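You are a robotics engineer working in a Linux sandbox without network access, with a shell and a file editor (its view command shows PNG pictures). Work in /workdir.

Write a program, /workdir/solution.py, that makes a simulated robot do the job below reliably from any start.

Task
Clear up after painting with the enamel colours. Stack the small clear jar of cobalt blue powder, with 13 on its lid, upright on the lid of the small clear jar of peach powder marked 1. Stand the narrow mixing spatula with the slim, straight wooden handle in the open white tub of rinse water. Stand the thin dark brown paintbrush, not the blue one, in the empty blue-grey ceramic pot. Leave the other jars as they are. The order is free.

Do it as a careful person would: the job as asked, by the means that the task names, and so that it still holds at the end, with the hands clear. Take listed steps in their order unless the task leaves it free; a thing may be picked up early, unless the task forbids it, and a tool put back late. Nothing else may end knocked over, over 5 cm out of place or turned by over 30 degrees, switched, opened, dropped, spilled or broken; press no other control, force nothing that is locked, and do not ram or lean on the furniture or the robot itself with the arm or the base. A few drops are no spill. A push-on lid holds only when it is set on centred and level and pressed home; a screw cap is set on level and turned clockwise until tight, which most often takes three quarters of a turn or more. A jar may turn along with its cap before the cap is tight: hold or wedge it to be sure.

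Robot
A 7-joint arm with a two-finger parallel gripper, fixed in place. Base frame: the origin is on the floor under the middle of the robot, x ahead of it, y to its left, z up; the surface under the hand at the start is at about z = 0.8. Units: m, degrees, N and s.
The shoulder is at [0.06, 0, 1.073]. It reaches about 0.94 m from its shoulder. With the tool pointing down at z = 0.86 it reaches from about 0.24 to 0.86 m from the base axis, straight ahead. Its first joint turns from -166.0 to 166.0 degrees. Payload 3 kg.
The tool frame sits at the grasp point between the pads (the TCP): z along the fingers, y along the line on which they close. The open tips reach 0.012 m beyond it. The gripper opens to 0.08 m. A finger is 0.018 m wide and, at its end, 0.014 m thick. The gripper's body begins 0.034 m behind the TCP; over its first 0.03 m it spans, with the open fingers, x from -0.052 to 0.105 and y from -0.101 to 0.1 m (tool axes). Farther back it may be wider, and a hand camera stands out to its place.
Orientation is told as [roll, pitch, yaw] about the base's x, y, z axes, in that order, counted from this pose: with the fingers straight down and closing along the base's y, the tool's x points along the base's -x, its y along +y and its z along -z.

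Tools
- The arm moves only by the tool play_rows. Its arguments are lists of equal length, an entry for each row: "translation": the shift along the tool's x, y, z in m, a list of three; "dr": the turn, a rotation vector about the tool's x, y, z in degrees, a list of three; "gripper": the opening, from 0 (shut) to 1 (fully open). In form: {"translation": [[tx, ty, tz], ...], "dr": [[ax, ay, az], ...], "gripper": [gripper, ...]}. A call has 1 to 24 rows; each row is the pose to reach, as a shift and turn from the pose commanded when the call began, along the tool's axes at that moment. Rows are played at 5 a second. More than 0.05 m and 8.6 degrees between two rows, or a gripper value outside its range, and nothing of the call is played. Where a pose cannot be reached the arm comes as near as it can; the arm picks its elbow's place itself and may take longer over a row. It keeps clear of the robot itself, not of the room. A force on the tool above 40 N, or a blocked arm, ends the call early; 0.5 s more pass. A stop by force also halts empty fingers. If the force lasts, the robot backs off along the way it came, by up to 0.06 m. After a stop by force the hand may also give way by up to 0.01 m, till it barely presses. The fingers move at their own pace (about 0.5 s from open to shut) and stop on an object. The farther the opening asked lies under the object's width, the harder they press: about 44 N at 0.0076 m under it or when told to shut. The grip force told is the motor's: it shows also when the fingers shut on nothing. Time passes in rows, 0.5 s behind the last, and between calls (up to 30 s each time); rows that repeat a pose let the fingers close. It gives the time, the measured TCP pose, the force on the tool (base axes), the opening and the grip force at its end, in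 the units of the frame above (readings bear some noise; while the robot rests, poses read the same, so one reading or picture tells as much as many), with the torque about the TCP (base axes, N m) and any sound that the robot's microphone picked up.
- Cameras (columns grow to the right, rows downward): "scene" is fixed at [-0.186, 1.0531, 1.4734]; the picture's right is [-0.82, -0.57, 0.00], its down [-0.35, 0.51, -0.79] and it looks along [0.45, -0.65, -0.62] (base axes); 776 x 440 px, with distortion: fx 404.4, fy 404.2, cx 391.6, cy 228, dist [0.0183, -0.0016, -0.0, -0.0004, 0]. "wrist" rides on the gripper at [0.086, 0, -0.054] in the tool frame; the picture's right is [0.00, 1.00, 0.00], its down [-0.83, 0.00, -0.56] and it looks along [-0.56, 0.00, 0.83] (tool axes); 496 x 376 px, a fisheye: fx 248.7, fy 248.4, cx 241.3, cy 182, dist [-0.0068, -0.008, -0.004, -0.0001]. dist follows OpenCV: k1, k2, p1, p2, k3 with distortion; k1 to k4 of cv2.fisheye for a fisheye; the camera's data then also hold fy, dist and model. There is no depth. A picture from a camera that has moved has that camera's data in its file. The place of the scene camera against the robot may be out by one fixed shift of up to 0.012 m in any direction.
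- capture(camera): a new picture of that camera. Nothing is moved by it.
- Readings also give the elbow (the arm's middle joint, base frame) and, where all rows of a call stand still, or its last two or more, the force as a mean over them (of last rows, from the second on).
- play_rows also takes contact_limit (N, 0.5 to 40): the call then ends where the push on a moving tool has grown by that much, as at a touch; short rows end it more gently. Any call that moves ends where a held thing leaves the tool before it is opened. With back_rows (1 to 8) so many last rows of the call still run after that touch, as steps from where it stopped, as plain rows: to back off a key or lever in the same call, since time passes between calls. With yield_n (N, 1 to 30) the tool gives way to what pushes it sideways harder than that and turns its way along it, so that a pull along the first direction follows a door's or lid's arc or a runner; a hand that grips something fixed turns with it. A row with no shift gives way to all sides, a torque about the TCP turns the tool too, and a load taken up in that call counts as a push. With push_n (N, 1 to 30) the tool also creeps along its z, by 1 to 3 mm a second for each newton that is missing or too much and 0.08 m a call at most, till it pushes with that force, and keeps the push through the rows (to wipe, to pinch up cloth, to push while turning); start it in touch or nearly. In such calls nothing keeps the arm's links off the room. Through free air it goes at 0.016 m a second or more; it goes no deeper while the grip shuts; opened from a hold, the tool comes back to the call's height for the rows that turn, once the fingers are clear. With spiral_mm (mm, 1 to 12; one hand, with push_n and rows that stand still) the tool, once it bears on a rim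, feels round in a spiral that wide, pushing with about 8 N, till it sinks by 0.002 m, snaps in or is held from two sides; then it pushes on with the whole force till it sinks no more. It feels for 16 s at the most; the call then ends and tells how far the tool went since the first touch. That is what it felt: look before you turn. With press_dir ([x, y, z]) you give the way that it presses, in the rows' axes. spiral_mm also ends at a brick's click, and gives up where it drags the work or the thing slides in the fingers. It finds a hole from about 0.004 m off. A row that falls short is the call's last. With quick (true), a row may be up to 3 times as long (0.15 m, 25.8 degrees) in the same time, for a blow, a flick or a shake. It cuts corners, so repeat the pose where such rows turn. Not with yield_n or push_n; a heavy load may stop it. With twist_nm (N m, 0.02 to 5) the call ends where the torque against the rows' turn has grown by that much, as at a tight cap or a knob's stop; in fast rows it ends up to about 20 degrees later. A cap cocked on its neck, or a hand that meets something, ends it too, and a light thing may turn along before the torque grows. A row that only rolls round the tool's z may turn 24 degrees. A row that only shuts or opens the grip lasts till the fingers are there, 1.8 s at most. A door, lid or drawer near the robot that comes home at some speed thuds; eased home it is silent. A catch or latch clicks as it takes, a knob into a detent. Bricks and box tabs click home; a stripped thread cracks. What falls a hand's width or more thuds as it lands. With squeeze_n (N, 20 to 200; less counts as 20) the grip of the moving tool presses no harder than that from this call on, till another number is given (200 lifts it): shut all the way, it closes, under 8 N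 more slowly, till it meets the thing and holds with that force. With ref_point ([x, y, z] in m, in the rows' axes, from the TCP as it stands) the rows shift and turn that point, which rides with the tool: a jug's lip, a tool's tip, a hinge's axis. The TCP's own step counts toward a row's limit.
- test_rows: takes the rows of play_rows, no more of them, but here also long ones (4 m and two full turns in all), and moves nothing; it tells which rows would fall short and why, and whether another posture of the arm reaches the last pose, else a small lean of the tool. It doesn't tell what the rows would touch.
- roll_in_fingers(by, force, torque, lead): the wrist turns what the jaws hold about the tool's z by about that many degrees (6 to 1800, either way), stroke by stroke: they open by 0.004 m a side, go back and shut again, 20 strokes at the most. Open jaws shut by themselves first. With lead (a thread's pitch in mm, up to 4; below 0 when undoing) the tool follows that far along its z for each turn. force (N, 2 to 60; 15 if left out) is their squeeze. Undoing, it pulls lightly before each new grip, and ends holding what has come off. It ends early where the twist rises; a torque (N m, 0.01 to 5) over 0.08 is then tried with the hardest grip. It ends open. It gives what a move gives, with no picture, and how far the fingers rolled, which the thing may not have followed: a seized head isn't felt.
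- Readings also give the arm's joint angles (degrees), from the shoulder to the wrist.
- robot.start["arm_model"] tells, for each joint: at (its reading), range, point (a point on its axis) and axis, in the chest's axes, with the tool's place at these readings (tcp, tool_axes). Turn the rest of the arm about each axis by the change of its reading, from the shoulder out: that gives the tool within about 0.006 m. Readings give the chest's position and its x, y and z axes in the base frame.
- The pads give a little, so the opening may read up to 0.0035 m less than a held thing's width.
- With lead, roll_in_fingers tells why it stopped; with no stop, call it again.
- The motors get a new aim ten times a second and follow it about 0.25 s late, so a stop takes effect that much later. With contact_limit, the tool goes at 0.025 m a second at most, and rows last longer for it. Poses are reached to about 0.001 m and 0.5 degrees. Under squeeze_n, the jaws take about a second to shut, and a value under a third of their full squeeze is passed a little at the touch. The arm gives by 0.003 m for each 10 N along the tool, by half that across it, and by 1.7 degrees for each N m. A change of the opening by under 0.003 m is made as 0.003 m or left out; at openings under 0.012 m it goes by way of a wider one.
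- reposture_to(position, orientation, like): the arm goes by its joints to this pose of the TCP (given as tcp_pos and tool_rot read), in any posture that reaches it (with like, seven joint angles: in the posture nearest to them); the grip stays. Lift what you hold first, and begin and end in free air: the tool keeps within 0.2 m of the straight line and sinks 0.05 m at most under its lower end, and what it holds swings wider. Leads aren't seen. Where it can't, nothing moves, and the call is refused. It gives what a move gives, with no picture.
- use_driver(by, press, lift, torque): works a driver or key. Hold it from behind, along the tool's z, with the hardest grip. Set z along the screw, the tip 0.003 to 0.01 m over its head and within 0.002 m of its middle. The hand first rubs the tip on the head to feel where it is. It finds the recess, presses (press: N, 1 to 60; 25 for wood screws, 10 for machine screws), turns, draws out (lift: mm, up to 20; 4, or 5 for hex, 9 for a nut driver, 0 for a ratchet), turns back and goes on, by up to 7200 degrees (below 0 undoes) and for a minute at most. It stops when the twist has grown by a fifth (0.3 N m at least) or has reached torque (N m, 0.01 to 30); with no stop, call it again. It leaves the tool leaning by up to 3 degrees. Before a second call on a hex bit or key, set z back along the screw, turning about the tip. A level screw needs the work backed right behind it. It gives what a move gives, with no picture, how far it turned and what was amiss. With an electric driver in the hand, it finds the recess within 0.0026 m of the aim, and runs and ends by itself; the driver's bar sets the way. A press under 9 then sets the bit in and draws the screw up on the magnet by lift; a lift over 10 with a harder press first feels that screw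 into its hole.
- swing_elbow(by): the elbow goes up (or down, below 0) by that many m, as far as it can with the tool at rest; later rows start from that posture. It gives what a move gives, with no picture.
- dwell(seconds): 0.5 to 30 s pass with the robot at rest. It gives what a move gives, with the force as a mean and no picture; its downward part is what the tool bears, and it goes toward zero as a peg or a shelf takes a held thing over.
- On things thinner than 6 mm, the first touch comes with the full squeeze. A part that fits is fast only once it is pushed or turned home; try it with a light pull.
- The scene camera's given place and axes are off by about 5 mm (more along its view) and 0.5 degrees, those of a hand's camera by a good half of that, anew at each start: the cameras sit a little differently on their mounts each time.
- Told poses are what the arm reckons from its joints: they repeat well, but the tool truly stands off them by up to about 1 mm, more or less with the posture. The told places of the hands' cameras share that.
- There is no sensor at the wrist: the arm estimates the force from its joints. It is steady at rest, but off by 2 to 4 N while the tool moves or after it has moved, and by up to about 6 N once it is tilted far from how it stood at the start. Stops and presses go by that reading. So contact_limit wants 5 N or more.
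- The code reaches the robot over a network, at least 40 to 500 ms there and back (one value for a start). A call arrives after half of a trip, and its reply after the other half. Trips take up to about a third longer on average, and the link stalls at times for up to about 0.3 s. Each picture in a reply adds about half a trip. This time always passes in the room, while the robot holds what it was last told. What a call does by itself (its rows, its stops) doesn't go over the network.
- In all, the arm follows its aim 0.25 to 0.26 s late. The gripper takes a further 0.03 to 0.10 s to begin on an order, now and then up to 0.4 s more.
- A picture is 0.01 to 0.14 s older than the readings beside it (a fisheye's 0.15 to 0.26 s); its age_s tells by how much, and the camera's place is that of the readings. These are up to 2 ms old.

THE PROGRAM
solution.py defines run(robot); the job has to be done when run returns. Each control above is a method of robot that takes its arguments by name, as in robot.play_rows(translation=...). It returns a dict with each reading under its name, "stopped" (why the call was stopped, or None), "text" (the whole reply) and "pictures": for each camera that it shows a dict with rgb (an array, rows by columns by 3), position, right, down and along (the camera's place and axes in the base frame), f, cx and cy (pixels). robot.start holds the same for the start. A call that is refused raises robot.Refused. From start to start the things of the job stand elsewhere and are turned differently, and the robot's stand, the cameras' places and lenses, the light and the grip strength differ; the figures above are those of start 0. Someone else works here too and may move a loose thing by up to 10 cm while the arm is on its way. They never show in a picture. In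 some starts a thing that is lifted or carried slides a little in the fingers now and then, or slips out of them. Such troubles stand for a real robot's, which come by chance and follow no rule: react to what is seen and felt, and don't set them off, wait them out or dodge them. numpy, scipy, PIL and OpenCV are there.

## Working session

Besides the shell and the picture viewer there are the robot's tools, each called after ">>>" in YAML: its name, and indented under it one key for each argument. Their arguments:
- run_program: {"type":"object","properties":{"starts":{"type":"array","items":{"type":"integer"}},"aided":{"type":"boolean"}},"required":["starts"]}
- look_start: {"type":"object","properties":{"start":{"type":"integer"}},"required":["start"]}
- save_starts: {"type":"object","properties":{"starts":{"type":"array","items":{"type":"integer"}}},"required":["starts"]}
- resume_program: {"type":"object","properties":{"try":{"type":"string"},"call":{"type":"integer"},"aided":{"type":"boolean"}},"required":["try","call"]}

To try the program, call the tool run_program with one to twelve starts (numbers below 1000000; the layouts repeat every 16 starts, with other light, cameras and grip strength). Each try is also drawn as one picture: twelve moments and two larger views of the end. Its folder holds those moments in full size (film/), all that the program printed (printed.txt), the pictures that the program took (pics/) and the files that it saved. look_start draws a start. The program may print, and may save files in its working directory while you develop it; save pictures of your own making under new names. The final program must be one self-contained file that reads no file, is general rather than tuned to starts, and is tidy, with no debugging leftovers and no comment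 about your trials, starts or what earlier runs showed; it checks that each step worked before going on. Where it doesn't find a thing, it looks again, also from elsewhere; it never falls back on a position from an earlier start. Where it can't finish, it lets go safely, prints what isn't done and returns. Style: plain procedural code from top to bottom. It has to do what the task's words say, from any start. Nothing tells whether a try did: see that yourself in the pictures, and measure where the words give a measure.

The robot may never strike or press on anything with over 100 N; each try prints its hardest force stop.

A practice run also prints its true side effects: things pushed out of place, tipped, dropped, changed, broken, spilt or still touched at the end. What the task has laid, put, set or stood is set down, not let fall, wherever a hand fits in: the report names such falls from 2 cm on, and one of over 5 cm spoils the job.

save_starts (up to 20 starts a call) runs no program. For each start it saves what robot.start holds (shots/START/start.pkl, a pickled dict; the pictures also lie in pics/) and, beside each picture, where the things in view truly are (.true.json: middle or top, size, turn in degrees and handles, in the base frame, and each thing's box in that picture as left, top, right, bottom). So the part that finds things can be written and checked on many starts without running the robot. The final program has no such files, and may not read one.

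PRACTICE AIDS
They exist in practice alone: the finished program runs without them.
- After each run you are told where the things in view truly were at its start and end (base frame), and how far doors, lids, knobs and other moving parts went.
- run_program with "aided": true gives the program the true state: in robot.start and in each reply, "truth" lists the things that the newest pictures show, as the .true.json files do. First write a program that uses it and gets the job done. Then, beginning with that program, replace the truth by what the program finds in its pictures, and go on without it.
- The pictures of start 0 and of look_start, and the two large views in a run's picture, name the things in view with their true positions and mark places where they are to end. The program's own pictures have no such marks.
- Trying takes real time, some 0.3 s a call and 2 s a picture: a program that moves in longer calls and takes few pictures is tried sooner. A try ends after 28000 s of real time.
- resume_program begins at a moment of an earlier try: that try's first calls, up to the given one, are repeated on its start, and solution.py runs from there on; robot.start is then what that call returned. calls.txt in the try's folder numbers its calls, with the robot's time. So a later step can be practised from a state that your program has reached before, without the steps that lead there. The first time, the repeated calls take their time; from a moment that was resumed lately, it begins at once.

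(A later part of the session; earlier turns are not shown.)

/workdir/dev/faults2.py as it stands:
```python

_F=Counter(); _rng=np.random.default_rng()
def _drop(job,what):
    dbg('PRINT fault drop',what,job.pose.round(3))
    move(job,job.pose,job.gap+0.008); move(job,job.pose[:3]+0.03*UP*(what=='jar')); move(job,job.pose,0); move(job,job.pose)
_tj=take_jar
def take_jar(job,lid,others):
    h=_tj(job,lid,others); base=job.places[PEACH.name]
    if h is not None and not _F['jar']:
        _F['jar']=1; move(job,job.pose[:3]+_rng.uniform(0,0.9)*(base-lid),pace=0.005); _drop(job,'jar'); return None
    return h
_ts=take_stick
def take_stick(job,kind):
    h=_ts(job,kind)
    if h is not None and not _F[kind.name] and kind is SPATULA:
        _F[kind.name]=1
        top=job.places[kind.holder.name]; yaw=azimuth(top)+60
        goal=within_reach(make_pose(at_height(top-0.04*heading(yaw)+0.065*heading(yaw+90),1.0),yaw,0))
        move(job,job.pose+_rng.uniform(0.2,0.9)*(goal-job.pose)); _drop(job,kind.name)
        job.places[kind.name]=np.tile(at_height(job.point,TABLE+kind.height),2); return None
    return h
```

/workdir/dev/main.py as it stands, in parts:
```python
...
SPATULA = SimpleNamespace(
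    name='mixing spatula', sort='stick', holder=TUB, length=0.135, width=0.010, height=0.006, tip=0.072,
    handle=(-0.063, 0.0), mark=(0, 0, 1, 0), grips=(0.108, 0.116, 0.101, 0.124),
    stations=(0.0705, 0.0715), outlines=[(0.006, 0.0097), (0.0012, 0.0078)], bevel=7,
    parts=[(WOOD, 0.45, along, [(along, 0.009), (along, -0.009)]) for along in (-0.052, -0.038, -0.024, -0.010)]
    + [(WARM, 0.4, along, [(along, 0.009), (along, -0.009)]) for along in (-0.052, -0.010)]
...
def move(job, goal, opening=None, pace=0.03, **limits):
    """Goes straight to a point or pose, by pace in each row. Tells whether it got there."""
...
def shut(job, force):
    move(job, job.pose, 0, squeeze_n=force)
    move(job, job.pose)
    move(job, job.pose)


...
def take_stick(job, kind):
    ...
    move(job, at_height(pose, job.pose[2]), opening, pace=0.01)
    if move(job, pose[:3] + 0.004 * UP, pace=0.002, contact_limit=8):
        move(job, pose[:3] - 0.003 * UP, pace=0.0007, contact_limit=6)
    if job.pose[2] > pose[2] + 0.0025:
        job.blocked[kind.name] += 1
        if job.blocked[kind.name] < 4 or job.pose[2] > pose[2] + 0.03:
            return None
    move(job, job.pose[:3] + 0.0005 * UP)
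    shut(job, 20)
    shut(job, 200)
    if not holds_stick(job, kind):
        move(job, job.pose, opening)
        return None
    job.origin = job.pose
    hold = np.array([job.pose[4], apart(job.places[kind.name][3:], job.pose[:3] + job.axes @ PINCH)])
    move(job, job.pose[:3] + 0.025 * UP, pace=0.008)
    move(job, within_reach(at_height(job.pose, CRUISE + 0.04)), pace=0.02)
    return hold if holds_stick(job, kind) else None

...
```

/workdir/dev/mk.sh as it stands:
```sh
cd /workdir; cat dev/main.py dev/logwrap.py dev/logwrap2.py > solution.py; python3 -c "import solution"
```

>>> run_program:
  starts: [130,131,134]
  aided: true

```text
start 130: the program ran to its end; ended at 515 s after 241 calls; force stops 0; side effects: none; picture: runs/025_start130/film.png
truly, at the start (base frame, m): cobalt blue powder jar middle [0.611, 0.362, 0.809], turned -90.0 degrees; jar lid middle [0.533, 0.357, 0.815], turned -90.0 degrees; mixing spatula middle [0.354, 0.314, 0.804], turned -90.0 degrees; rinse water tub middle [0.819, 0.014, 0.844], turned 173.0 degrees; fine brush middle [0.585, 0.536, 0.803], turned -63.0 degrees; brush pot middle [0.463, 0.539, 0.842], turned 122.0 degrees; red paint pot lid middle [0.415, 0.09, 0.827], turned -90.0 degrees; leaf green paint pot lid middle [0.415, 0.034, 0.827], turned -90.0 degrees; sky blue paint pot lid middle [0.415, -0.022, 0.827], turned -90.0 degrees; red paint pot middle [0.415, 0.09, 0.815], turned -90.0 degrees; leaf green paint pot middle [0.415, 0.034, 0.815], turned -90.0 degrees; sky blue paint pot middle [0.415, -0.022, 0.815], turned -90.0 degrees; jar lid middle [0.527, 0.167, 0.815], turned -90.0 degrees; white mixing dish middle [0.55, 0.04, 0.81], turned -90.0 degrees; blue mixing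 dish middle [0.525, -0.025, 0.81], turned -90.0 degrees; jar lid middle [0.541, 0.203, 0.815], turned -90.0 degrees
truly, at the end (base frame, m): cobalt blue powder jar middle [0.533, 0.357, 0.829], turned -90.0 degrees; jar lid middle [0.533, 0.357, 0.815], turned -90.0 degrees; mixing spatula middle [0.821, 0.02, 0.858], turned -117.0 degrees; rinse water tub middle [0.819, 0.014, 0.844], turned 173.0 degrees; fine brush middle [0.454, 0.559, 0.883], turned 112.0 degrees; brush pot middle [0.463, 0.539, 0.842], turned 122.0 degrees; clear flux jar lid middle [0.54, 0.665, 0.839], turned -90.0 degrees; jar lid middle [0.533, 0.357, 0.834], turned -90.0 degrees; clear flux jar middle [0.54, 0.665, 0.821], turned -90.0 degrees; eraser middle [0.615, 0.612, 0.805], turned -28.0 degrees; peach powder jar middle [0.533, 0.357, 0.809], turned -90.0 degrees; jar lid middle [0.571, 0.357, 0.815], turned -90.0 degrees; olive green powder jar middle [0.571, 0.357, 0.809], turned -90.0 degrees; jar lid middle [0.531, 0.317, 0.815], turned -90.0 degrees; graphite box lid middle [0.678, 0.535, 0.809], turned -96.0 degrees; jar lid middle [0.57, 0.318, 0.815], turned -90.0 degrees
truly, parts that move: timer dial turns from 0 (shut) to 300 (open) degrees: 0 at the start, 0 to 0 on the way, 0 at the end; timer start key slides from 0 (shut) to 2 (open) mm: -0 at the start, -0 to -0 on the way, -0 at the end; scale power key slides from 0 (shut) to 2 (open) mm: -0 at the start, -0 to -0 on the way, -0 at the end; scale tare key slides from 0 (shut) to 2 (open) mm: -0 at the start, -0 to -0 on the way, -0 at the end; pencil tin lid turns from 0 (shut) to 110 (open) degrees: -0 at the start, -0 to -0 on the way, -0 at the end; pipette bulb slides from 0 (shut) to 3 (open) mm: -0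 at the start, -0 to -0 on the way, -0 at the end
All three steps are done and checked.

start 131: the program ran to its end; ended at 508 s after 279 calls; force stops 0; side effects: none; picture: runs/025_start131/film.png
truly, at the start (base frame, m): cobalt blue powder jar middle [0.561, 0.262, 0.809], turned -90.0 degrees; jar lid middle [0.483, 0.257, 0.815], turned -90.0 degrees; mixing spatula middle [0.338, 0.337, 0.804], turned 178.0 degrees; rinse water tub middle [0.729, -0.082, 0.844], turned -171.0 degrees; fine brush middle [0.535, 0.436, 0.803], turned -63.0 degrees; brush pot middle [0.356, 0.449, 0.842], turned -56.0 degrees; sky blue paint pot lid middle [0.365, -0.122, 0.827], turned -90.0 degrees; leaf green paint pot lid middle [0.365, -0.066, 0.827], turned -90.0 degrees; blue mixing dish middle [0.475, -0.125, 0.81], turned -90.0 degrees; red paint pot lid middle [0.365, -0.01, 0.827], turned -90.0 degrees; white mixing dish middle [0.5, -0.06, 0.81], turned -90.0 degrees; sky blue paint pot middle [0.365, -0.122, 0.815], turned -90.0 degrees; leaf green paint pot middle [0.365, -0.066, 0.815], turned -90.0 degrees; red paint pot middle [0.365, -0.01, 0.815], turned -90.0 degrees; scale tare key middle [0.451, -0.248, 0.815], slid to -0.0 (shut 0.0, open 0.002); jar lid middle [0.477, 0.067, 0.815], turned -90.0 degrees
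truly, at the end (base frame, m): cobalt blue powder jar middle [0.483, 0.257, 0.829], turned -90.0 degrees; jar lid middle [0.483, 0.257, 0.815], turned -90.0 degrees; mixing spatula middle [0.73, -0.073, 0.859], turned -126.0 degrees; rinse water tub middle [0.729, -0.082, 0.844], turned -171.0 degrees; fine brush middle [0.346, 0.469, 0.883], turned 115.0 degrees; brush pot middle [0.356, 0.449, 0.842], turned -56.0 degrees; clear flux jar lid middle [0.49, 0.565, 0.839], turned -90.0 degrees; clear flux jar middle [0.49, 0.565, 0.821], turned -90.0 degrees; jar lid middle [0.483, 0.257, 0.834], turned -90.0 degrees; eraser middle [0.565, 0.512, 0.805], turned -28.0 degrees; steel burnisher middle [0.382, 0.649, 0.808], turned -80.0 degrees; peach powder jar middle [0.483, 0.257, 0.809], turned -90.0 degrees; jar lid middle [0.521, 0.257, 0.815], turned -90.0 degrees; jar lid middle [0.481, 0.217, 0.815], turned -90.0 degrees; yellow powder jar middle [0.481, 0.217, 0.809], turned -90.0 degrees; red enamel sifter middle [0.489, 0.688, 0.815], turned 145.0 degrees
truly, parts that move: scale tare key slides from 0 (shut) to 2 (open) mm: -0 at the start, -0 to -0 on the way, -0 at the end; timer dial turns from 0 (shut) to 300 (open) degrees: 0 at the start, 0 to 0 on the way, 0 at the end; timer start key slides from 0 (shut) to 2 (open) mm: -0 at the start, -0 to -0 on the way, -0 at the end; scale power key slides from 0 (shut) to 2 (open) mm: -0 at the start, -0 to -0 on the way, -0 at the end; pencil tin lid turns from 0 (shut) to 110 (open) degrees: -0 at the start, -0 to -0 on the way, -0 at the end; sprayer button slides from 0 (shut) to 4 (open) mm: -0 at the start, -0 to -0 on the way, -0 at the end; pipette bulb slides from 0 (shut) to 3 (open) mm: -0 at the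 start, -0 to -0 on the way, -0 at the end
All three steps are done and checked.

start 134: the program ran to its end; ended at 469 s after 245 calls; force stops 0; side effects: none; picture: runs/025_start134/film.png
truly, at the start (base frame, m): jar lid middle [0.533, 0.307, 0.815], turned -90.0 degrees; mixing spatula middle [0.437, 0.349, 0.804], turned -119.0 degrees; rinse water tub middle [0.646, -0.007, 0.844], turned -6.0 degrees; fine brush middle [0.585, 0.486, 0.803], turned -63.0 degrees; brush pot middle [0.408, 0.483, 0.842], turned -4.0 degrees; sky blue paint pot lid middle [0.415, -0.072, 0.827], turned -90.0 degrees; leaf green paint pot lid middle [0.415, -0.016, 0.827], turned -90.0 degrees; scale tare key middle [0.501, -0.198, 0.815], slid to -0.0 (shut 0.0, open 0.002); sky blue paint pot middle [0.415, -0.072, 0.815], turned -90.0 degrees; blue mixing dish middle [0.525, -0.075, 0.81], turned -90.0 degrees; leaf green paint pot middle [0.415, -0.016, 0.815], turned -90.0 degrees; pocket scale middle [0.455, -0.23, 0.809], turned -90.0 degrees; red paint pot lid middle [0.415, 0.04, 0.827], turned -90.0 degrees; white mixing dish middle [0.55, -0.01, 0.81], turned -90.0 degrees; scale power key middle [0.501, -0.262, 0.815], slid to -0.0 (shut 0.0, open 0.002); red paint pot middle [0.415, 0.04, 0.815], turned -90.0 degrees
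truly, at the end (base frame, m): cobalt blue powder jar middle [0.533, 0.307, 0.829], turned -90.0 degrees; jar lid middle [0.533, 0.307, 0.815], turned -90.0 degrees; mixing spatula middle [0.649, -0.001, 0.858], turned -121.0 degrees; rinse water tub middle [0.646, -0.007, 0.844], turned -6.0 degrees; fine brush middle [0.4, 0.503, 0.883], turned 113.0 degrees; brush pot middle [0.408, 0.483, 0.842], turned -4.0 degrees; clear flux jar lid middle [0.54, 0.615, 0.839], turned -90.0 degrees; jar lid middle [0.533, 0.307, 0.834], turned -90.0 degrees; clear flux jar middle [0.54, 0.615, 0.821], turned -90.0 degrees; peach powder jar middle [0.533, 0.307, 0.809], turned -90.0 degrees; eraser middle [0.615, 0.562, 0.805], turned -28.0 degrees; jar lid middle [0.571, 0.306, 0.815], turned -90.0 degrees; jar lid middle [0.531, 0.267, 0.815], turned -90.0 degrees; steel burnisher middle [0.432, 0.699, 0.808], turned -80.0 degrees; yellow powder jar middle [0.531, 0.267, 0.809], turned -90.0 degrees; powder spoon middle [0.4, 0.201, 0.803], turned -86.0 degrees
truly, parts that move: scale tare key slides from 0 (shut) to 2 (open) mm: -0 at the start, -0 to -0 on the way, -0 at the end; scale power key slides from 0 (shut) to 2 (open) mm: -0 at the start, -0 to -0 on the way, -0 at the end
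All three steps are done and checked.
```

```bash
cd /workdir && for s in 130 131 134; do echo == $s; grep -E "PRINT|MOVED|HOLD mixing|DIP mixing|>> (take_stick|insert|stick_stands|lay_back).*mixing" runs/025_start$s/log.txt | cut -c1-150 | head -40; done; grep "shut:" runs/025_start134/log.txt | cut -c1-140 | head -9
```

```text
== 130
    >> stick_stands ['mixing spatula'] False
    >> take_stick ['mixing spatula'] [15.2     0.1294]
PRINT fault laid on rim
    >> insert_stick ['mixing spatula'] False
    >> stick_stands ['mixing spatula'] False
    >> take_stick ['mixing spatula'] [15.      0.1062]
      HOLD mixing spatula [18.      0.1047] true/err (18, array([ 0., -0.,  2.])) q 0.92
      DIP mixing spatula [(0.65, 43), (0.27, 33)] True
    >> insert_stick ['mixing spatula'] True
      MOVED mixing spatula [0.821, 0.018, 0.872] -120.0 -> [0.821, 0.02, 0.858] -117.0 56
    >> stick_stands ['mixing spatula'] True
      MOVED fine brush [0.458, 0.55, 0.894] 112.0 -> [0.454, 0.559, 0.883] 112.0 60
    >> stick_stands ['mixing spatula'] True
PRINT All three steps are done and checked.
== 131
    >> stick_stands ['mixing spatula'] False
      MOVED mixing spatula [0.337, 0.345, 0.827] 170.0 -> [0.44, 0.352, 0.806] -174.0 83
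    >> take_stick ['mixing spatula'] None
      MOVED mixing spatula [0.44, 0.352, 0.806] -174.0 -> [0.441, 0.357, 0.805] -167.0 90
    >> stick_stands ['mixing spatula'] False
    >> take_stick ['mixing spatula'] [15.      0.1137]
PRINT fault laid on rim
    >> insert_stick ['mixing spatula'] False
    >> stick_stands ['mixing spatula'] False
    >> take_stick ['mixing spatula'] [15.      0.1064]
      HOLD mixing spatula [11.      0.1064] true/err (30, array([  9.,  -0., -22.])) q 0.85
      HOLD mixing spatula [16.      0.1064] true/err (26, array([ 6., -0., -9.])) q 0.94
      HOLD mixing spatula [11.      0.1064] true/err (31, array([ 11.,   0., -23.])) q 0.83
      DIP mixing spatula [(0.6, 37), (0.35, 47)] True
    >> insert_stick ['mixing spatula'] True
      MOVED mixing spatula [0.734, -0.076, 0.872] -129.0 -> [0.73, -0.073, 0.859] -126.0 57
    >> stick_stands ['mixing spatula'] True
      MOVED fine brush [0.352, 0.457, 0.893] 115.0 -> [0.346, 0.469, 0.883] 115.0 59
    >> stick_stands ['mixing spatula'] True
PRINT All three steps are done and checked.
== 134
    >> stick_stands ['mixing spatula'] False
    >> take_stick ['mixing spatula'] [15.      0.1063]
      MOVED mixing spatula [0.626, -0.017, 0.892] -150.0 -> [0.626, -0.017, 0.889] -151.0 3
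PRINT fault laid on rim
    >> insert_stick ['mixing spatula'] False
    >> stick_stands ['mixing spatula'] False
    >> take_stick ['mixing spatula'] [15.      0.1064]
      HOLD mixing spatula [20.      0.1049] true/err (18, array([-1., -0.,  5.])) q 0.92
      HOLD mixing spatula [20.      0.1034] true/err (19, array([-2., -0.,  4.])) q 0.90
      DIP mixing spatula [(0.75, 49), (0.35, 29)] True
    >> insert_stick ['mixing spatula'] True
      MOVED mixing spatula [0.647, -0.004, 0.871] -122.0 -> [0.649, -0.001, 0.858] -121.0 56
    >> stick_stands ['mixing spatula'] True
      MOVED fine brush [0.404, 0.493, 0.894] 115.0 -> [0.4, 0.503, 0.883] 113.0 59
    >> stick_stands ['mixing spatula'] True
PRINT All three steps are done and checked.
 121.5 play_ stand_stick:801/take_stick:718/shut:533 p[0.4525 0.3752 0.8145] r[-0 15 77.] g0.0093/21 f[-1 0 0.] q[ 44 29  2 118 -12 47 -22.]
 122.6 play_ stand_stick:801/take_stick:718/shut:534 p[0.4525 0.3752 0.8145] r[-0 15 77.] g0.0093/21 f[-1 0 0.] q[ 44 29  2 118 -12 47 -22.]
 123.7 play_ stand_stick:801/take_stick:718/shut:535 p[0.4525 0.3752 0.8145] r[-0 15 77.] g0.0093/21 f[-0 0 0.] q[ 44 29  2 118 -12 47 -22.]
 124.8 play_ stand_stick:801/take_stick:719/shut:533 p[0.4525 0.3752 0.8145] r[-0 15 77.] g0.0093/21 f[-1 -0 -0.] q[ 44 29  2 118 -12 47 -22
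 125.8 play_ stand_stick:801/take_stick:719/shut:534 p[0.4525 0.3752 0.8145] r[-0 15 77.] g0.0093/21 f[-1 -0 0.] q[ 44 29  2 118 -12 47 -22.
 126.9 play_ stand_stick:801/take_stick:719/shut:535 p[0.4525 0.3752 0.8145] r[-0 15 77.] g0.0093/21 f[-1 0 -0.] q[ 44 29  2 118 -12 47 -22.
 193.4 play_ stand_stick:801/take_stick:718/shut:533 p[ 0.6525 -0.0009 0.8992] r[ 0 15 29.] g0.0093/20 f[-1 0 0.] q[ 14 27 -13 106 -1 61 -27
 194.4 play_ stand_stick:801/take_stick:718/shut:534 p[ 6.525e-01 -8.000e-04 8.992e-01] r[ 0 15 29.] g0.0093/21 f[-0 0 0.] q[ 14 27 -13 106 
 195.5 play_ stand_stick:801/take_stick:718/shut:535 p[ 6.525e-01 -8.000e-04 8.992e-01] r[ 0 15 29.] g0.0093/21 f[-1 -0 0.] q[ 14 27 -13 106
```

```bash
cd /workdir && grep -B14 -A3 "MOVED mixing spatula \[0.337" runs/025_start131/log.txt | cut -c1-170; for d in 007_start32 008_start41 008_start46 008_start36 008_start40 010_start53 015_start78 016_start90; do echo $d; grep -A6 "left the tool" runs/$d/log.txt | grep -E "MOVED" | head -2| cut -c1-140; done
```

```text
 120.0 play_ stand_stick:801/take_stick:718/shut:534 p[0.3919 0.3352 0.8143] r[ 0 15 -10.] g0.0094/21 f[ 2 -2 5.] q[ 42 19  1 135 20 36 36.]
      held mixing spatula [51.2  0.  24.4] yaw 169.0 tilt 0 [0.8, 0.808]
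 121.1 play_ stand_stick:801/take_stick:718/shut:535 p[0.3919 0.3352 0.8143] r[ 0 15 -10.] g0.0094/21 f[ 2 -2 5.] q[ 42 19  1 135 20 36 36.]
      held mixing spatula [51.2  0.  24.4] yaw 170.0 tilt 0 [0.8, 0.808]
 122.1 play_ stand_stick:801/take_stick:719/shut:533 p[0.3919 0.3353 0.8143] r[ 0 15 -10.] g0.0094/22 f[ 2 -2 5.] q[ 42 19  1 135 20 36 36.]
      held mixing spatula [51.2 -0.1 24.4] yaw 170.0 tilt 0 [0.8, 0.808]
 123.2 play_ stand_stick:801/take_stick:719/shut:534 p[0.3919 0.3353 0.8143] r[ 0 15 -10.] g0.0094/22 f[ 2 -2 5.] q[ 42 19  1 135 20 36 36.]
      held mixing spatula [51.2 -0.1 24.4] yaw 170.0 tilt 0 [0.8, 0.808]
 124.2 play_ stand_stick:801/take_stick:719/shut:535 p[0.3919 0.3353 0.8143] r[ 0 15 -10.] g0.0094/21 f[ 2 -2 4.] q[ 42 19  1 135 20 36 36.]
      held mixing spatula [51.2 -0.1 24.4] yaw 170.0 tilt 0 [0.8, 0.808]
 125.8 play_ stand_stick:801/take_stick:725 p[0.3919 0.3348 0.8376] r[ -0 15 -10.] g0.0094/21 f[ 1 -1 -2.] q[ 42 16  1 136 19 39 37.]
      held mixing spatula [51.1  0.5 24.8] yaw 170.0 tilt 0 [0.823, 0.832]
 128.1 play_ stand_stick:801/take_stick:726 p[0.3912 0.3352 0.9796] r[ -0 15 -10.] g0.0000/16 f[ 2 1 -1.] q[ 41 -1  0 133 14 58 43.]
   !! stopped in row 9: the held thing left the tool; the commanded pose is now the measured one ['stopped in row 9: the held thing left the tool; the commanded pose is n
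      MOVED mixing spatula [0.337, 0.345, 0.827] 170.0 -> [0.44, 0.352, 0.806] -174.0 83
    >> take_stick ['mixing spatula'] None
 129.1 play_ p[0.3912 0.3349 0.9797] r[ -0 15 -10.] g0.0799/0 f[ 2 1 -1.] q[ 41 -1  0 133 14 58 43.]
      MOVED mixing spatula [0.44, 0.352, 0.806] -174.0 -> [0.441, 0.357, 0.805] -167.0 90
007_start32
008_start41
008_start46
008_start36
      MOVED fine brush [0.585, 0.536, 0.828] -63.0 -> [0.593, 0.526, 0.803] -62.0 27
008_start40
      MOVED fine brush [0.07, 0.757, 0.825] -18.0 -> [0.081, 0.754, 0.803] -18.0 10
010_start53
      MOVED fine brush [0.635, 0.436, 0.826] -63.0 -> [0.648, 0.414, 0.803] -62.0 9
015_start78
      MOVED fine brush [0.105, 0.722, 0.826] -18.0 -> [0.111, 0.721, 0.803] -17.0 9
016_start90
      MOVED fine brush [0.1, 0.786, 0.827] -10.0 -> [0.061, 0.766, 0.803] -7.0 10
```

```bash
cd /workdir && python3 - <<'E'
s=open('dev/main.py').read()
def rep(a,b):
    global s
    assert s.count(a)==1,a
    s=s.replace(a,b)
rep("""    shut(job, 20)
    shut(job, 200)
""","""
    # The jaws first shut slowly, to swing the stick into line without flicking it, and then take a firm grip.
    shut(job, 20)
    move(job, job.pose, kind.width + 0.006)
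    shut(job, 200)
""")
open('dev/main.py','w').write(s)
f=open('dev/faults2.py').read()
f=f.replace("if h is not None and not _F['jar']:","if False:").replace(" and kind is SPATULA:",":").replace("_rng.uniform(0.2,0.9)","_rng.uniform(0.0,0.9)")
open('dev/faults4.py','w').write(f)
E
cat dev/main.py dev/faults4.py dev/logwrap.py dev/logwrap2.py > solution.py; python3 -c "import solution"
```

```text
(no output)
```

>>> run_program:
  starts: [131,134,147,92,96,97,100,101]
  aided: true

```text
start 131: the program ran to its end; ended at 502 s after 278 calls; force stops 0; side effects: spoon was pushed out of place; picture: runs/026_start131/film.png
truly, at the start (base frame, m): cobalt blue powder jar middle [0.561, 0.262, 0.809], turned -90.0 degrees; jar lid middle [0.483, 0.257, 0.815], turned -90.0 degrees; mixing spatula middle [0.338, 0.337, 0.804], turned 178.0 degrees; rinse water tub middle [0.729, -0.082, 0.844], turned -171.0 degrees; fine brush middle [0.535, 0.436, 0.803], turned -63.0 degrees; brush pot middle [0.356, 0.449, 0.842], turned -56.0 degrees; sky blue paint pot lid middle [0.365, -0.122, 0.827], turned -90.0 degrees; leaf green paint pot lid middle [0.365, -0.066, 0.827], turned -90.0 degrees; blue mixing dish middle [0.475, -0.125, 0.81], turned -90.0 degrees; red paint pot lid middle [0.365, -0.01, 0.827], turned -90.0 degrees; white mixing dish middle [0.5, -0.06, 0.81], turned -90.0 degrees; sky blue paint pot middle [0.365, -0.122, 0.815], turned -90.0 degrees; leaf green paint pot middle [0.365, -0.066, 0.815], turned -90.0 degrees; red paint pot middle [0.365, -0.01, 0.815], turned -90.0 degrees; scale tare key middle [0.451, -0.248, 0.815], slid to -0.0 (shut 0.0, open 0.002); jar lid middle [0.477, 0.067, 0.815], turned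 -90.0 degrees
truly, at the end (base frame, m): cobalt blue powder jar middle [0.483, 0.257, 0.829], turned -90.0 degrees; jar lid middle [0.483, 0.257, 0.815], turned -90.0 degrees; mixing spatula middle [0.734, -0.078, 0.858], turned -131.0 degrees; rinse water tub middle [0.729, -0.082, 0.844], turned -171.0 degrees; fine brush middle [0.345, 0.468, 0.883], turned 118.0 degrees; brush pot middle [0.356, 0.449, 0.842], turned -56.0 degrees; clear flux jar lid middle [0.49, 0.565, 0.839], turned -90.0 degrees; clear flux jar middle [0.49, 0.565, 0.821], turned -90.0 degrees; jar lid middle [0.483, 0.257, 0.834], turned -90.0 degrees; eraser middle [0.565, 0.512, 0.805], turned -28.0 degrees; steel burnisher middle [0.382, 0.649, 0.808], turned -80.0 degrees; peach powder jar middle [0.483, 0.257, 0.809], turned -90.0 degrees; powder spoon middle [0.267, 0.219, 0.803], turned -164.0 degrees; jar lid middle [0.521, 0.257, 0.815], turned -90.0 degrees; jar lid middle [0.482, 0.218, 0.815], turned -90.0 degrees; yellow powder jar middle [0.482, 0.218, 0.809], turned -90.0 degrees
truly, parts that move: scale tare key slides from 0 (shut) to 2 (open) mm: -0 at the start, -0 to -0 on the way, -0 at the end; timer dial turns from 0 (shut) to 300 (open) degrees: 0 at the start, 0 to 0 on the way, 0 at the end; timer start key slides from 0 (shut) to 2 (open) mm: -0 at the start, -0 to -0 on the way, -0 at the end; scale power key slides from 0 (shut) to 2 (open) mm: -0 at the start, -0 to -0 on the way, -0 at the end; pencil tin lid turns from 0 (shut) to 110 (open) degrees: -0 at the start, -0 to -0 on the way, -0 at the end; sprayer button slides from 0 (shut) to 4 (open) mm: -0 at the start, -0 to -0 on the way, -0 at the end; pipette bulb slides from 0 (shut) to 3 (open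) mm: -0 at the start, -0 to -0 on the way, -0 at the end
All three steps are done and checked.

start 134: the program ran to its end; ended at 1227 s after 757 calls; force stops 0; side effects: brush was dropped, not set down; picture: runs/026_start134/film.png
truly, at the start (base frame, m): jar lid middle [0.533, 0.307, 0.815], turned -90.0 degrees; mixing spatula middle [0.437, 0.349, 0.804], turned -119.0 degrees; rinse water tub middle [0.646, -0.007, 0.844], turned -6.0 degrees; fine brush middle [0.585, 0.486, 0.803], turned -63.0 degrees; brush pot middle [0.408, 0.483, 0.842], turned -4.0 degrees; sky blue paint pot lid middle [0.415, -0.072, 0.827], turned -90.0 degrees; leaf green paint pot lid middle [0.415, -0.016, 0.827], turned -90.0 degrees; scale tare key middle [0.501, -0.198, 0.815], slid to -0.0 (shut 0.0, open 0.002); sky blue paint pot middle [0.415, -0.072, 0.815], turned -90.0 degrees; blue mixing dish middle [0.525, -0.075, 0.81], turned -90.0 degrees; leaf green paint pot middle [0.415, -0.016, 0.815], turned -90.0 degrees; pocket scale middle [0.455, -0.23, 0.809], turned -90.0 degrees; red paint pot lid middle [0.415, 0.04, 0.827], turned -90.0 degrees; white mixing dish middle [0.55, -0.01, 0.81], turned -90.0 degrees; scale power key middle [0.501, -0.262, 0.815], slid to -0.0 (shut 0.0, open 0.002); red paint pot middle [0.415, 0.04, 0.815], turned -90.0 degrees
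truly, at the end (base frame, m): cobalt blue powder jar middle [0.533, 0.307, 0.829], turned -90.0 degrees; jar lid middle [0.533, 0.307, 0.815], turned -90.0 degrees; mixing spatula middle [0.59, 0.033, 0.804], turned -168.0 degrees; rinse water tub middle [0.65, -0.003, 0.844], turned -10.0 degrees; fine brush middle [0.38, 0.409, 0.803], turned 107.0 degrees; brush pot middle [0.408, 0.484, 0.842], turned -6.0 degrees; jar lid middle [0.533, 0.307, 0.834], turned -90.0 degrees; peach powder jar middle [0.533, 0.307, 0.809], turned -90.0 degrees; powder spoon middle [0.4, 0.201, 0.803], turned -86.0 degrees; jar lid middle [0.531, 0.267, 0.815], turned -90.0 degrees; clear flux jar lid middle [0.54, 0.615, 0.839], turned -90.0 degrees; jar lid middle [0.571, 0.306, 0.815], turned -90.0 degrees; yellow powder jar middle [0.531, 0.267, 0.809], turned -90.0 degrees; jar lid middle [0.57, 0.268, 0.815], turned -90.0 degrees; jar lid middle [0.531, 0.228, 0.815], turned -90.0 degrees; clear flux jar middle [0.54, 0.615, 0.821], turned -90.0 degrees
truly, parts that move: scale tare key slides from 0 (shut) to 2 (open) mm: -0 at the start, -0 to -0 on the way, -0 at the end; scale power key slides from 0 (shut) to 2 (open) mm: -0 at the start, -0 to -0 on the way, -0 at the end
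Not done: stand the spatula in the tub of rinse water; stand the brush in the pot.

start 147: the program ran to its end; ended at 694 s after 407 calls; force stops 0; side effects: none; picture: runs/026_start147/film.png
truly, at the start (base frame, m): cobalt blue powder jar middle [0.561, 0.262, 0.809], turned -90.0 degrees; jar lid middle [0.483, 0.257, 0.815], turned -90.0 degrees; mixing spatula middle [0.338, 0.337, 0.804], turned 178.0 degrees; rinse water tub middle [0.729, -0.082, 0.844], turned -171.0 degrees; fine brush middle [0.535, 0.436, 0.803], turned -63.0 degrees; brush pot middle [0.356, 0.449, 0.842], turned -56.0 degrees; steel burnisher middle [0.382, 0.649, 0.808], turned -80.0 degrees
truly, at the end (base frame, m): cobalt blue powder jar middle [0.483, 0.257, 0.829], turned -90.0 degrees; jar lid middle [0.483, 0.257, 0.815], turned -90.0 degrees; mixing spatula middle [0.733, -0.076, 0.86], turned -125.0 degrees; rinse water tub middle [0.729, -0.082, 0.844], turned -171.0 degrees; fine brush middle [0.344, 0.468, 0.883], turned 118.0 degrees; brush pot middle [0.356, 0.449, 0.842], turned -56.0 degrees; clear flux jar lid middle [0.49, 0.565, 0.839], turned -90.0 degrees; clear flux jar middle [0.49, 0.565, 0.821], turned -90.0 degrees; jar lid middle [0.483, 0.257, 0.834], turned -90.0 degrees; eraser middle [0.565, 0.512, 0.805], turned -28.0 degrees; steel burnisher middle [0.382, 0.649, 0.808], turned -80.0 degrees; peach powder jar middle [0.483, 0.257, 0.809], turned -90.0 degrees; jar lid middle [0.521, 0.257, 0.815], turned -90.0 degrees; jar lid middle [0.481, 0.217, 0.815], turned -90.0 degrees; olive green powder jar middle [0.521, 0.257, 0.809], turned -90.0 degrees; yellow powder jar middle [0.481, 0.217, 0.809], turned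 -90.0 degrees
truly, parts that move: scale power key slides from 0 (shut) to 2 (open) mm: -0 at the start, -0 to -0 on the way, -0 at the end; scale tare key slides from 0 (shut) to 2 (open) mm: -0 at the start, -0 to -0 on the way, -0 at the end; timer start key slides from 0 (shut) to 2 (open) mm: -0 at the start, -0 to -0 on the way, -0 at the end; timer dial turns from 0 (shut) to 300 (open) degrees: 0 at the start, 0 to 0 on the way, 0 at the end; pencil tin lid turns from 0 (shut) to 110 (open) degrees: -0 at the start, -0 to -0 on the way, -0 at the end; pipette bulb slides from 0 (shut) to 3 (open) mm: -0 at the start, -0 to -0 on the way, -0 at the end
All three steps are done and checked.

start 92: the program ran to its end; ended at 483 s after 273 calls; force stops 0; side effects: none; picture: runs/026_start92/film.png
truly, at the start (base frame, m): cobalt blue powder jar middle [0.561, 0.362, 0.809], turned -90.0 degrees; jar lid middle [0.483, 0.357, 0.815], turned -90.0 degrees; mixing spatula middle [0.387, 0.367, 0.804], turned -30.0 degrees; rinse water tub middle [0.597, 0.027, 0.844], turned 44.0 degrees; fine brush middle [0.535, 0.536, 0.803], turned -63.0 degrees; brush pot middle [0.417, 0.541, 0.842], turned -68.0 degrees; powder spoon middle [0.35, 0.251, 0.803], turned -86.0 degrees; jar lid middle [0.481, 0.317, 0.815], turned -90.0 degrees; peach powder jar middle [0.483, 0.357, 0.809], turned -90.0 degrees
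truly, at the end (base frame, m): cobalt blue powder jar middle [0.483, 0.357, 0.829], turned -90.0 degrees; jar lid middle [0.483, 0.357, 0.815], turned -90.0 degrees; mixing spatula middle [0.602, 0.032, 0.858], turned -119.0 degrees; rinse water tub middle [0.597, 0.027, 0.844], turned 44.0 degrees; fine brush middle [0.409, 0.561, 0.883], turned 112.0 degrees; brush pot middle [0.417, 0.541, 0.842], turned -68.0 degrees; clear flux jar lid middle [0.49, 0.665, 0.839], turned -90.0 degrees; clear flux jar middle [0.49, 0.665, 0.821], turned -90.0 degrees; jar lid middle [0.483, 0.357, 0.834], turned -90.0 degrees; eraser middle [0.565, 0.612, 0.805], turned -28.0 degrees; jar lid middle [0.521, 0.357, 0.815], turned -90.0 degrees; peach powder jar middle [0.483, 0.357, 0.809], turned -90.0 degrees; graphite box lid middle [0.628, 0.535, 0.809], turned -96.0 degrees; olive green powder jar middle [0.521, 0.357, 0.809], turned -90.0 degrees; jar lid middle [0.481, 0.317, 0.815], turned -90.0 degrees; blank white disc middle [0.575, 0.685, 0.801], turned -90.0 degrees
truly, parts that move: pencil tin lid turns from 0 (shut) to 110 (open) degrees: -0 at the start, -0 to -0 on the way, -0 at the end; timer dial turns from 0 (shut) to 300 (open) degrees: 0 at the start, 0 to 0 on the way, 0 at the end; scale power key slides from 0 (shut) to 2 (open) mm: -0 at the start, -0 to -0 on the way, -0 at the end; timer start key slides from 0 (shut) to 2 (open) mm: -0 at the start, -0 to -0 on the way, -0 at the end; scale tare key slides from 0 (shut) to 2 (open) mm: -0 at the start, -0 to -0 on the way, -0 at the end
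All three steps are done and checked.

start 96: the program ran to its end; ended at 996 s after 536 calls; force stops 3, the hardest at 40 N; side effects: brush was dropped, not set down; picture: runs/026_start96/film.png
truly, at the start (base frame, m): cobalt blue powder jar middle [0.282, 0.653, 0.809], turned -45.0 degrees; jar lid middle [0.23, 0.594, 0.815], turned -45.0 degrees; mixing spatula middle [0.191, 0.4, 0.804], turned -47.0 degrees; rinse water tub middle [0.535, 0.469, 0.844], turned -35.0 degrees; fine brush middle [0.14, 0.757, 0.803], turned -18.0 degrees; brush pot middle [0.147, 0.58, 0.842], turned -42.0 degrees; red paint pot lid middle [0.336, 0.322, 0.827], turned -45.0 degrees; powder spoon middle [0.211, 0.425, 0.803], turned -41.0 degrees; red paint pot middle [0.336, 0.322, 0.815], turned -45.0 degrees; leaf green paint pot lid middle [0.375, 0.282, 0.827], turned -45.0 degrees; jar lid middle [0.361, 0.456, 0.815], turned -45.0 degrees; jar lid middle [0.312, 0.51, 0.815], turned -45.0 degrees; leaf green paint pot middle [0.375, 0.282, 0.815], turned -45.0 degrees; jar lid middle [0.345, 0.491, 0.815], turned -45.0 degrees; jar lid middle [0.284, 0.537, 0.815], turned -45.0 degrees; pink powder jar middle [0.361, 0.456, 0.809], turned -45.0 degrees
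truly, at the end (base frame, m): cobalt blue powder jar middle [0.23, 0.595, 0.829], turned -85.0 degrees; jar lid middle [0.23, 0.594, 0.815], turned -45.0 degrees; mixing spatula middle [0.532, 0.475, 0.858], turned -73.0 degrees; rinse water tub middle [0.535, 0.469, 0.844], turned -35.0 degrees; fine brush middle [0.165, 0.511, 0.803], turned 133.0 degrees; brush pot middle [0.146, 0.582, 0.842], turned -42.0 degrees; jar lid middle [0.23, 0.595, 0.834], turned -85.0 degrees; jar lid middle [0.257, 0.565, 0.815], turned -45.0 degrees; powder spoon middle [0.211, 0.425, 0.803], turned -41.0 degrees; jar lid middle [0.284, 0.537, 0.815], turned -45.0 degrees; peach powder jar middle [0.23, 0.594, 0.809], turned -45.0 degrees; yellow powder jar middle [0.257, 0.565, 0.809], turned -45.0 degrees; jar lid middle [0.258, 0.621, 0.815], turned -45.0 degrees; jar lid middle [0.284, 0.593, 0.815], turned -45.0 degrees; jar lid middle [0.312, 0.51, 0.815], turned -45.0 degrees; jar lid middle [0.315, 0.56, 0.815], turned -45.0 degrees
truly, parts that move: timer dial turns from 0 (shut) to 300 (open) degrees: 0 at the start, 0 to 0 on the way, 0 at the end; timer start key slides from 0 (shut) to 2 (open) mm: -0 at the start, -0 to -0 on the way, -0 at the end; scale power key slides from 0 (shut) to 2 (open) mm: -0 at the start, -0 to -0 on the way, -0 at the end; scale tare key slides from 0 (shut) to 2 (open) mm: -0 at the start, -0 to -0 on the way, -0 at the end
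Not done: stand the brush in the pot.

start 97: the program ran to its end; ended at 556 s after 277 calls; force stops 0; side effects: none; picture: runs/026_start97/film.png
truly, at the start (base frame, m): cobalt blue powder jar middle [0.611, 0.262, 0.809], turned -90.0 degrees; jar lid middle [0.533, 0.257, 0.815], turned -90.0 degrees; mixing spatula middle [0.414, 0.368, 0.804], turned -11.0 degrees; rinse water tub middle [0.67, -0.095, 0.844], turned -90.0 degrees; fine brush middle [0.585, 0.436, 0.803], turned -63.0 degrees; brush pot middle [0.416, 0.495, 0.842], turned -118.0 degrees; leaf green paint pot lid middle [0.415, -0.066, 0.827], turned -90.0 degrees; red paint pot lid middle [0.415, -0.01, 0.827], turned -90.0 degrees; sky blue paint pot lid middle [0.415, -0.122, 0.827], turned -90.0 degrees; leaf green paint pot middle [0.415, -0.066, 0.815], turned -90.0 degrees; white mixing dish middle [0.55, -0.06, 0.81], turned -90.0 degrees; red paint pot middle [0.415, -0.01, 0.815], turned -90.0 degrees; blue mixing dish middle [0.525, -0.125, 0.81], turned -90.0 degrees; sky blue paint pot middle [0.415, -0.122, 0.815], turned -90.0 degrees; jar lid middle [0.527, 0.067, 0.815], turned -90.0 degrees; jar lid middle [0.577, 0.059, 0.815], turned -90.0 degrees
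truly, at the end (base frame, m): cobalt blue powder jar middle [0.533, 0.257, 0.829], turned -90.0 degrees; jar lid middle [0.533, 0.257, 0.815], turned -90.0 degrees; mixing spatula middle [0.673, -0.089, 0.858], turned -128.0 degrees; rinse water tub middle [0.67, -0.095, 0.844], turned -90.0 degrees; fine brush middle [0.41, 0.516, 0.883], turned 110.0 degrees; brush pot middle [0.416, 0.495, 0.842], turned -118.0 degrees; clear flux jar lid middle [0.54, 0.565, 0.839], turned -90.0 degrees; clear flux jar middle [0.54, 0.565, 0.821], turned -90.0 degrees; steel burnisher middle [0.432, 0.649, 0.808], turned -80.0 degrees; eraser middle [0.615, 0.512, 0.805], turned -28.0 degrees; red enamel sifter middle [0.539, 0.688, 0.815], turned 145.0 degrees; jar lid middle [0.533, 0.257, 0.834], turned -90.0 degrees; blank white disc middle [0.625, 0.585, 0.801], turned -90.0 degrees; sprayer button middle [0.7, 0.725, 0.966], slid to -0.0 (shut 0.0, open 0.004); graphite box lid middle [0.678, 0.435, 0.809], turned -96.0 degrees; peach powder jar middle [0.533, 0.257, 0.809], turned -90.0 degrees
truly, parts that move: scale tare key slides from 0 (shut) to 2 (open) mm: -0 at the start, -0 to -0 on the way, -0 at the end; scale power key slides from 0 (shut) to 2 (open) mm: -0 at the start, -0 to -0 on the way, -0 at the end; timer start key slides from 0 (shut) to 2 (open) mm: -0 at the start, -0 to -0 on the way, -0 at the end; sprayer button slides from 0 (shut) to 4 (open) mm: -0 at the start, -0 to -0 on the way, -0 at the end
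All three steps are done and checked.

start 100: the program ran to its end; ended at 612 s after 310 calls; force stops 0; side effects: none; picture: runs/026_start100/film.png
truly, at the start (base frame, m): cobalt blue powder jar middle [0.611, 0.362, 0.809], turned -90.0 degrees; jar lid middle [0.533, 0.357, 0.815], turned -90.0 degrees; mixing spatula middle [0.428, 0.436, 0.804], turned -173.0 degrees; rinse water tub middle [0.761, 0.019, 0.844], turned 77.0 degrees; fine brush middle [0.585, 0.536, 0.803], turned -63.0 degrees; brush pot middle [0.434, 0.526, 0.842], turned 120.0 degrees; powder spoon middle [0.4, 0.251, 0.803], turned -86.0 degrees
truly, at the end (base frame, m): cobalt blue powder jar middle [0.534, 0.357, 0.829], turned -90.0 degrees; jar lid middle [0.533, 0.357, 0.815], turned -90.0 degrees; mixing spatula middle [0.764, 0.025, 0.858], turned -116.0 degrees; rinse water tub middle [0.761, 0.019, 0.844], turned 77.0 degrees; fine brush middle [0.375, 0.587, 0.883], turned 117.0 degrees; brush pot middle [0.384, 0.567, 0.842], turned 115.0 degrees; clear flux jar lid middle [0.54, 0.665, 0.839], turned -90.0 degrees; clear flux jar middle [0.54, 0.665, 0.821], turned -90.0 degrees; steel burnisher middle [0.432, 0.749, 0.808], turned -80.0 degrees; jar lid middle [0.534, 0.357, 0.834], turned -90.0 degrees; eraser middle [0.615, 0.612, 0.805], turned -28.0 degrees; peach powder jar middle [0.533, 0.357, 0.809], turned -90.0 degrees; red enamel sifter middle [0.539, 0.788, 0.815], turned 145.0 degrees; jar lid middle [0.571, 0.356, 0.815], turned -90.0 degrees; blank white disc middle [0.625, 0.685, 0.801], turned -90.0 degrees; jar lid middle [0.531, 0.317, 0.815], turned -90.0 degrees
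truly, parts that move: timer dial turns from 0 (shut) to 300 (open) degrees: 0 at the start, 0 to 0 on the way, 0 at the end; timer start key slides from 0 (shut) to 2 (open) mm: -0 at the start, -0 to -0 on the way, -0 at the end; scale power key slides from 0 (shut) to 2 (open) mm: -0 at the start, -0 to -0 on the way, -0 at the end; scale tare key slides from 0 (shut) to 2 (open) mm: -0 at the start, -0 to -0 on the way, -0 at the end; pencil tin lid turns from 0 (shut) to 110 (open) degrees: -0 at the start, -0 to -0 on the way, -0 at the end; pipette bulb slides from 0 (shut) to 3 (open) mm: -0 at the start, -0 to -0 on the way, -0 at the end
All three steps are done and checked.

start 101: the program ran to its end; ended at 915 s after 527 calls; force stops 0; side effects: brush was dropped, not set down; picture: runs/026_start101/film.png
truly, at the start (base frame, m): jar lid middle [0.583, 0.257, 0.815], turned -90.0 degrees; mixing spatula middle [0.41, 0.202, 0.804], turned 99.0 degrees; rinse water tub middle [0.72, -0.095, 0.844], turned -90.0 degrees; fine brush middle [0.635, 0.436, 0.803], turned -63.0 degrees; brush pot middle [0.457, 0.516, 0.842], turned 177.0 degrees; powder spoon middle [0.45, 0.151, 0.803], turned -86.0 degrees; peach powder jar middle [0.583, 0.257, 0.809], turned -90.0 degrees; jar lid middle [0.581, 0.217, 0.815], turned -90.0 degrees; jar lid middle [0.621, 0.257, 0.815], turned -90.0 degrees; yellow powder jar middle [0.581, 0.217, 0.809], turned -90.0 degrees; jar lid middle [0.581, 0.179, 0.815], turned -90.0 degrees; jar lid middle [0.62, 0.218, 0.815], turned -90.0 degrees; clear flux jar lid middle [0.59, 0.565, 0.839], turned -90.0 degrees; orange powder jar middle [0.581, 0.179, 0.809], turned -90.0 degrees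; jar lid middle [0.661, 0.262, 0.815], turned -90.0 degrees; jar lid middle [0.581, 0.14, 0.815], turned -90.0 degrees
truly, at the end (base frame, m): cobalt blue powder jar middle [0.583, 0.257, 0.829], turned -90.0 degrees; jar lid middle [0.583, 0.257, 0.815], turned -90.0 degrees; mixing spatula middle [0.725, -0.09, 0.858], turned -129.0 degrees; rinse water tub middle [0.72, -0.095, 0.844], turned -90.0 degrees; fine brush middle [0.473, 0.43, 0.803], turned 67.0 degrees; brush pot middle [0.458, 0.516, 0.842], turned 179.0 degrees; clear flux jar lid middle [0.59, 0.565, 0.839], turned -90.0 degrees; clear flux jar middle [0.59, 0.565, 0.821], turned -90.0 degrees; jar lid middle [0.583, 0.257, 0.834], turned -90.0 degrees; eraser middle [0.665, 0.512, 0.805], turned -28.0 degrees; peach powder jar middle [0.583, 0.257, 0.809], turned -90.0 degrees; jar lid middle [0.621, 0.257, 0.815], turned -90.0 degrees; steel burnisher middle [0.482, 0.649, 0.808], turned -80.0 degrees; jar lid middle [0.581, 0.217, 0.815], turned -90.0 degrees; olive green powder jar middle [0.621, 0.257, 0.809], turned -90.0 degrees; graphite box lid middle [0.728, 0.435, 0.809], turned -96.0 degrees
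truly, parts that move: scale tare key slides from 0 (shut) to 2 (open) mm: -0 at the start, -0 to -0 on the way, -0 at the end; scale power key slides from 0 (shut) to 2 (open) mm: -0 at the start, -0 to -0 on the way, -0 at the end; sprayer button slides from 0 (shut) to 4 (open) mm: -0 at the start, -0 to -0 on the way, -0 at the end
Not done: stand the brush in the pot.
```

```bash
cd /workdir; for s in 131 134 96 101; do echo == $s; grep -E "PRINT|MOVED|passed its limit|>> (take_stick|insert|lay_back|look_again.*False)" runs/026_start$s/log.txt | cut -c1-125 | uniq -c | head -42; done
```

```text
== 131
      1 PRINT fault drop mixing spatula [ 0.486  0.189  0.987 12.527  9.687]
      1       MOVED mixing spatula [0.435, 0.177, 0.972] -168.0 -> [0.415, 0.174, 0.813] -160.0 30
      1     >> take_stick ['mixing spatula'] None
      1       MOVED mixing spatula [0.412, 0.178, 0.817] -168.0 -> [0.412, 0.177, 0.812] -164.0 35
      1     >> take_stick ['mixing spatula'] [15.2     0.1064]
      1     >> insert_stick ['mixing spatula'] True
      1       MOVED mixing spatula [0.728, -0.082, 0.87] -122.0 -> [0.734, -0.078, 0.858] -131.0 56
      1       MOVED powder spoon [0.349, 0.151, 0.803] -87.0 -> [0.267, 0.219, 0.803] -164.0 0
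      1 PRINT fault drop fine brush [  0.53    0.402   0.982 -46.458  13.623]
      1       MOVED fine brush [0.504, 0.428, 0.969] -46.0 -> [0.507, 0.422, 0.803] -47.0 9
      1     >> take_stick ['fine brush'] None
      1     >> take_stick ['fine brush'] [15.2     0.1313]
      1     >> insert_stick ['fine brush'] True
      1       MOVED fine brush [0.351, 0.458, 0.893] 116.0 -> [0.345, 0.468, 0.883] 118.0 59
      1 PRINT All three steps are done and checked.
== 134
      1 PRINT fault drop mixing spatula [ 0.537  0.096  0.995 64.22   4.079]
      1       MOVED mixing spatula [0.524, 0.07, 0.977] -116.0 -> [0.59, 0.033, 0.804] -168.0 180
      1       MOVED pink powder jar [0.528, 0.116, 0.809] -90.0 -> [0.522, 0.12, 0.809] -93.0 0
      1     >> take_stick ['mixing spatula'] None
      1       MOVED grey powder jar [0.61, 0.081, 0.809] -90.0 -> [0.61, 0.084, 0.809] -90.0 0
      9     >> take_stick ['mixing spatula'] None
      1 PRINT fault drop fine brush [ 0.402  0.425  0.997 86.793  2.34 ]
      1       MOVED fine brush [0.4, 0.393, 0.975] 87.0 -> [0.38, 0.409, 0.803] 107.0 99
     10     >> take_stick ['fine brush'] None
     10     >> take_stick ['mixing spatula'] None
     10     >> take_stick ['fine brush'] None
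      1 PRINT Not done: stand the spatula in the tub of rinse water; stand the brush in the pot.
== 96
      1       MOVED mixing spatula [0.191, 0.4, 0.804] -47.0 -> [0.209, 0.375, 0.804] -47.0 0
      1     >> look_again ['mixing spatula'] False
      1     >> take_stick ['mixing spatula'] None
      1 PRINT fault drop mixing spatula [  0.388   0.411   0.994 113.589   4.82 ]
      1       MOVED mixing spatula [0.402, 0.378, 0.976] -66.0 -> [0.407, 0.372, 0.804] -63.0 0
      1     >> take_stick ['mixing spatula'] None
      1     >> take_stick ['mixing spatula'] [14.9     0.1136]
      1     >> insert_stick ['mixing spatula'] True
      1       MOVED mixing spatula [0.534, 0.472, 0.867] -75.0 -> [0.532, 0.475, 0.858] -73.0 55
      1 PRINT fault drop fine brush [  0.143   0.531   0.998 123.713   1.648]
      1       MOVED fine brush [0.159, 0.504, 0.978] 124.0 -> [0.165, 0.511, 0.803] 133.0 9
      6     >> take_stick ['fine brush'] None
      1    !! stopped in row 18: the force on the tool passed its limit at 40 N (the readings are from after the stop); the commanded
     12     >> take_stick ['fine brush'] None
      1    !! stopped in row 18: the force on the tool passed its limit at 40 N (the readings are from after the stop); the commanded
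      1     >> take_stick ['fine brush'] None
      1    !! stopped in row 18: the force on the tool passed its limit at 40 N (the readings are from after the stop); the commanded
      1     >> take_stick ['fine brush'] None
      1 PRINT Not done: stand the brush in the pot.
== 101
      1 PRINT fault drop mixing spatula [  0.508   0.06    0.988 -28.518   8.979]
      1       MOVED mixing spatula [0.468, 0.081, 0.972] 151.0 -> [0.48, 0.106, 0.805] -158.0 179
      1     >> take_stick ['mixing spatula'] None
      1     >> take_stick ['mixing spatula'] [15.1001  0.1133]
      1     >> insert_stick ['mixing spatula'] True
      1       MOVED mixing spatula [0.722, -0.091, 0.868] -129.0 -> [0.725, -0.09, 0.858] -129.0 124
      1 PRINT fault drop fine brush [ 0.454  0.445  0.997 81.86   2.599]
      1       MOVED fine brush [0.449, 0.413, 0.977] 82.0 -> [0.473, 0.43, 0.803] 67.0 64
     20     >> take_stick ['fine brush'] None
      1 PRINT Not done: stand the brush in the pot.
```

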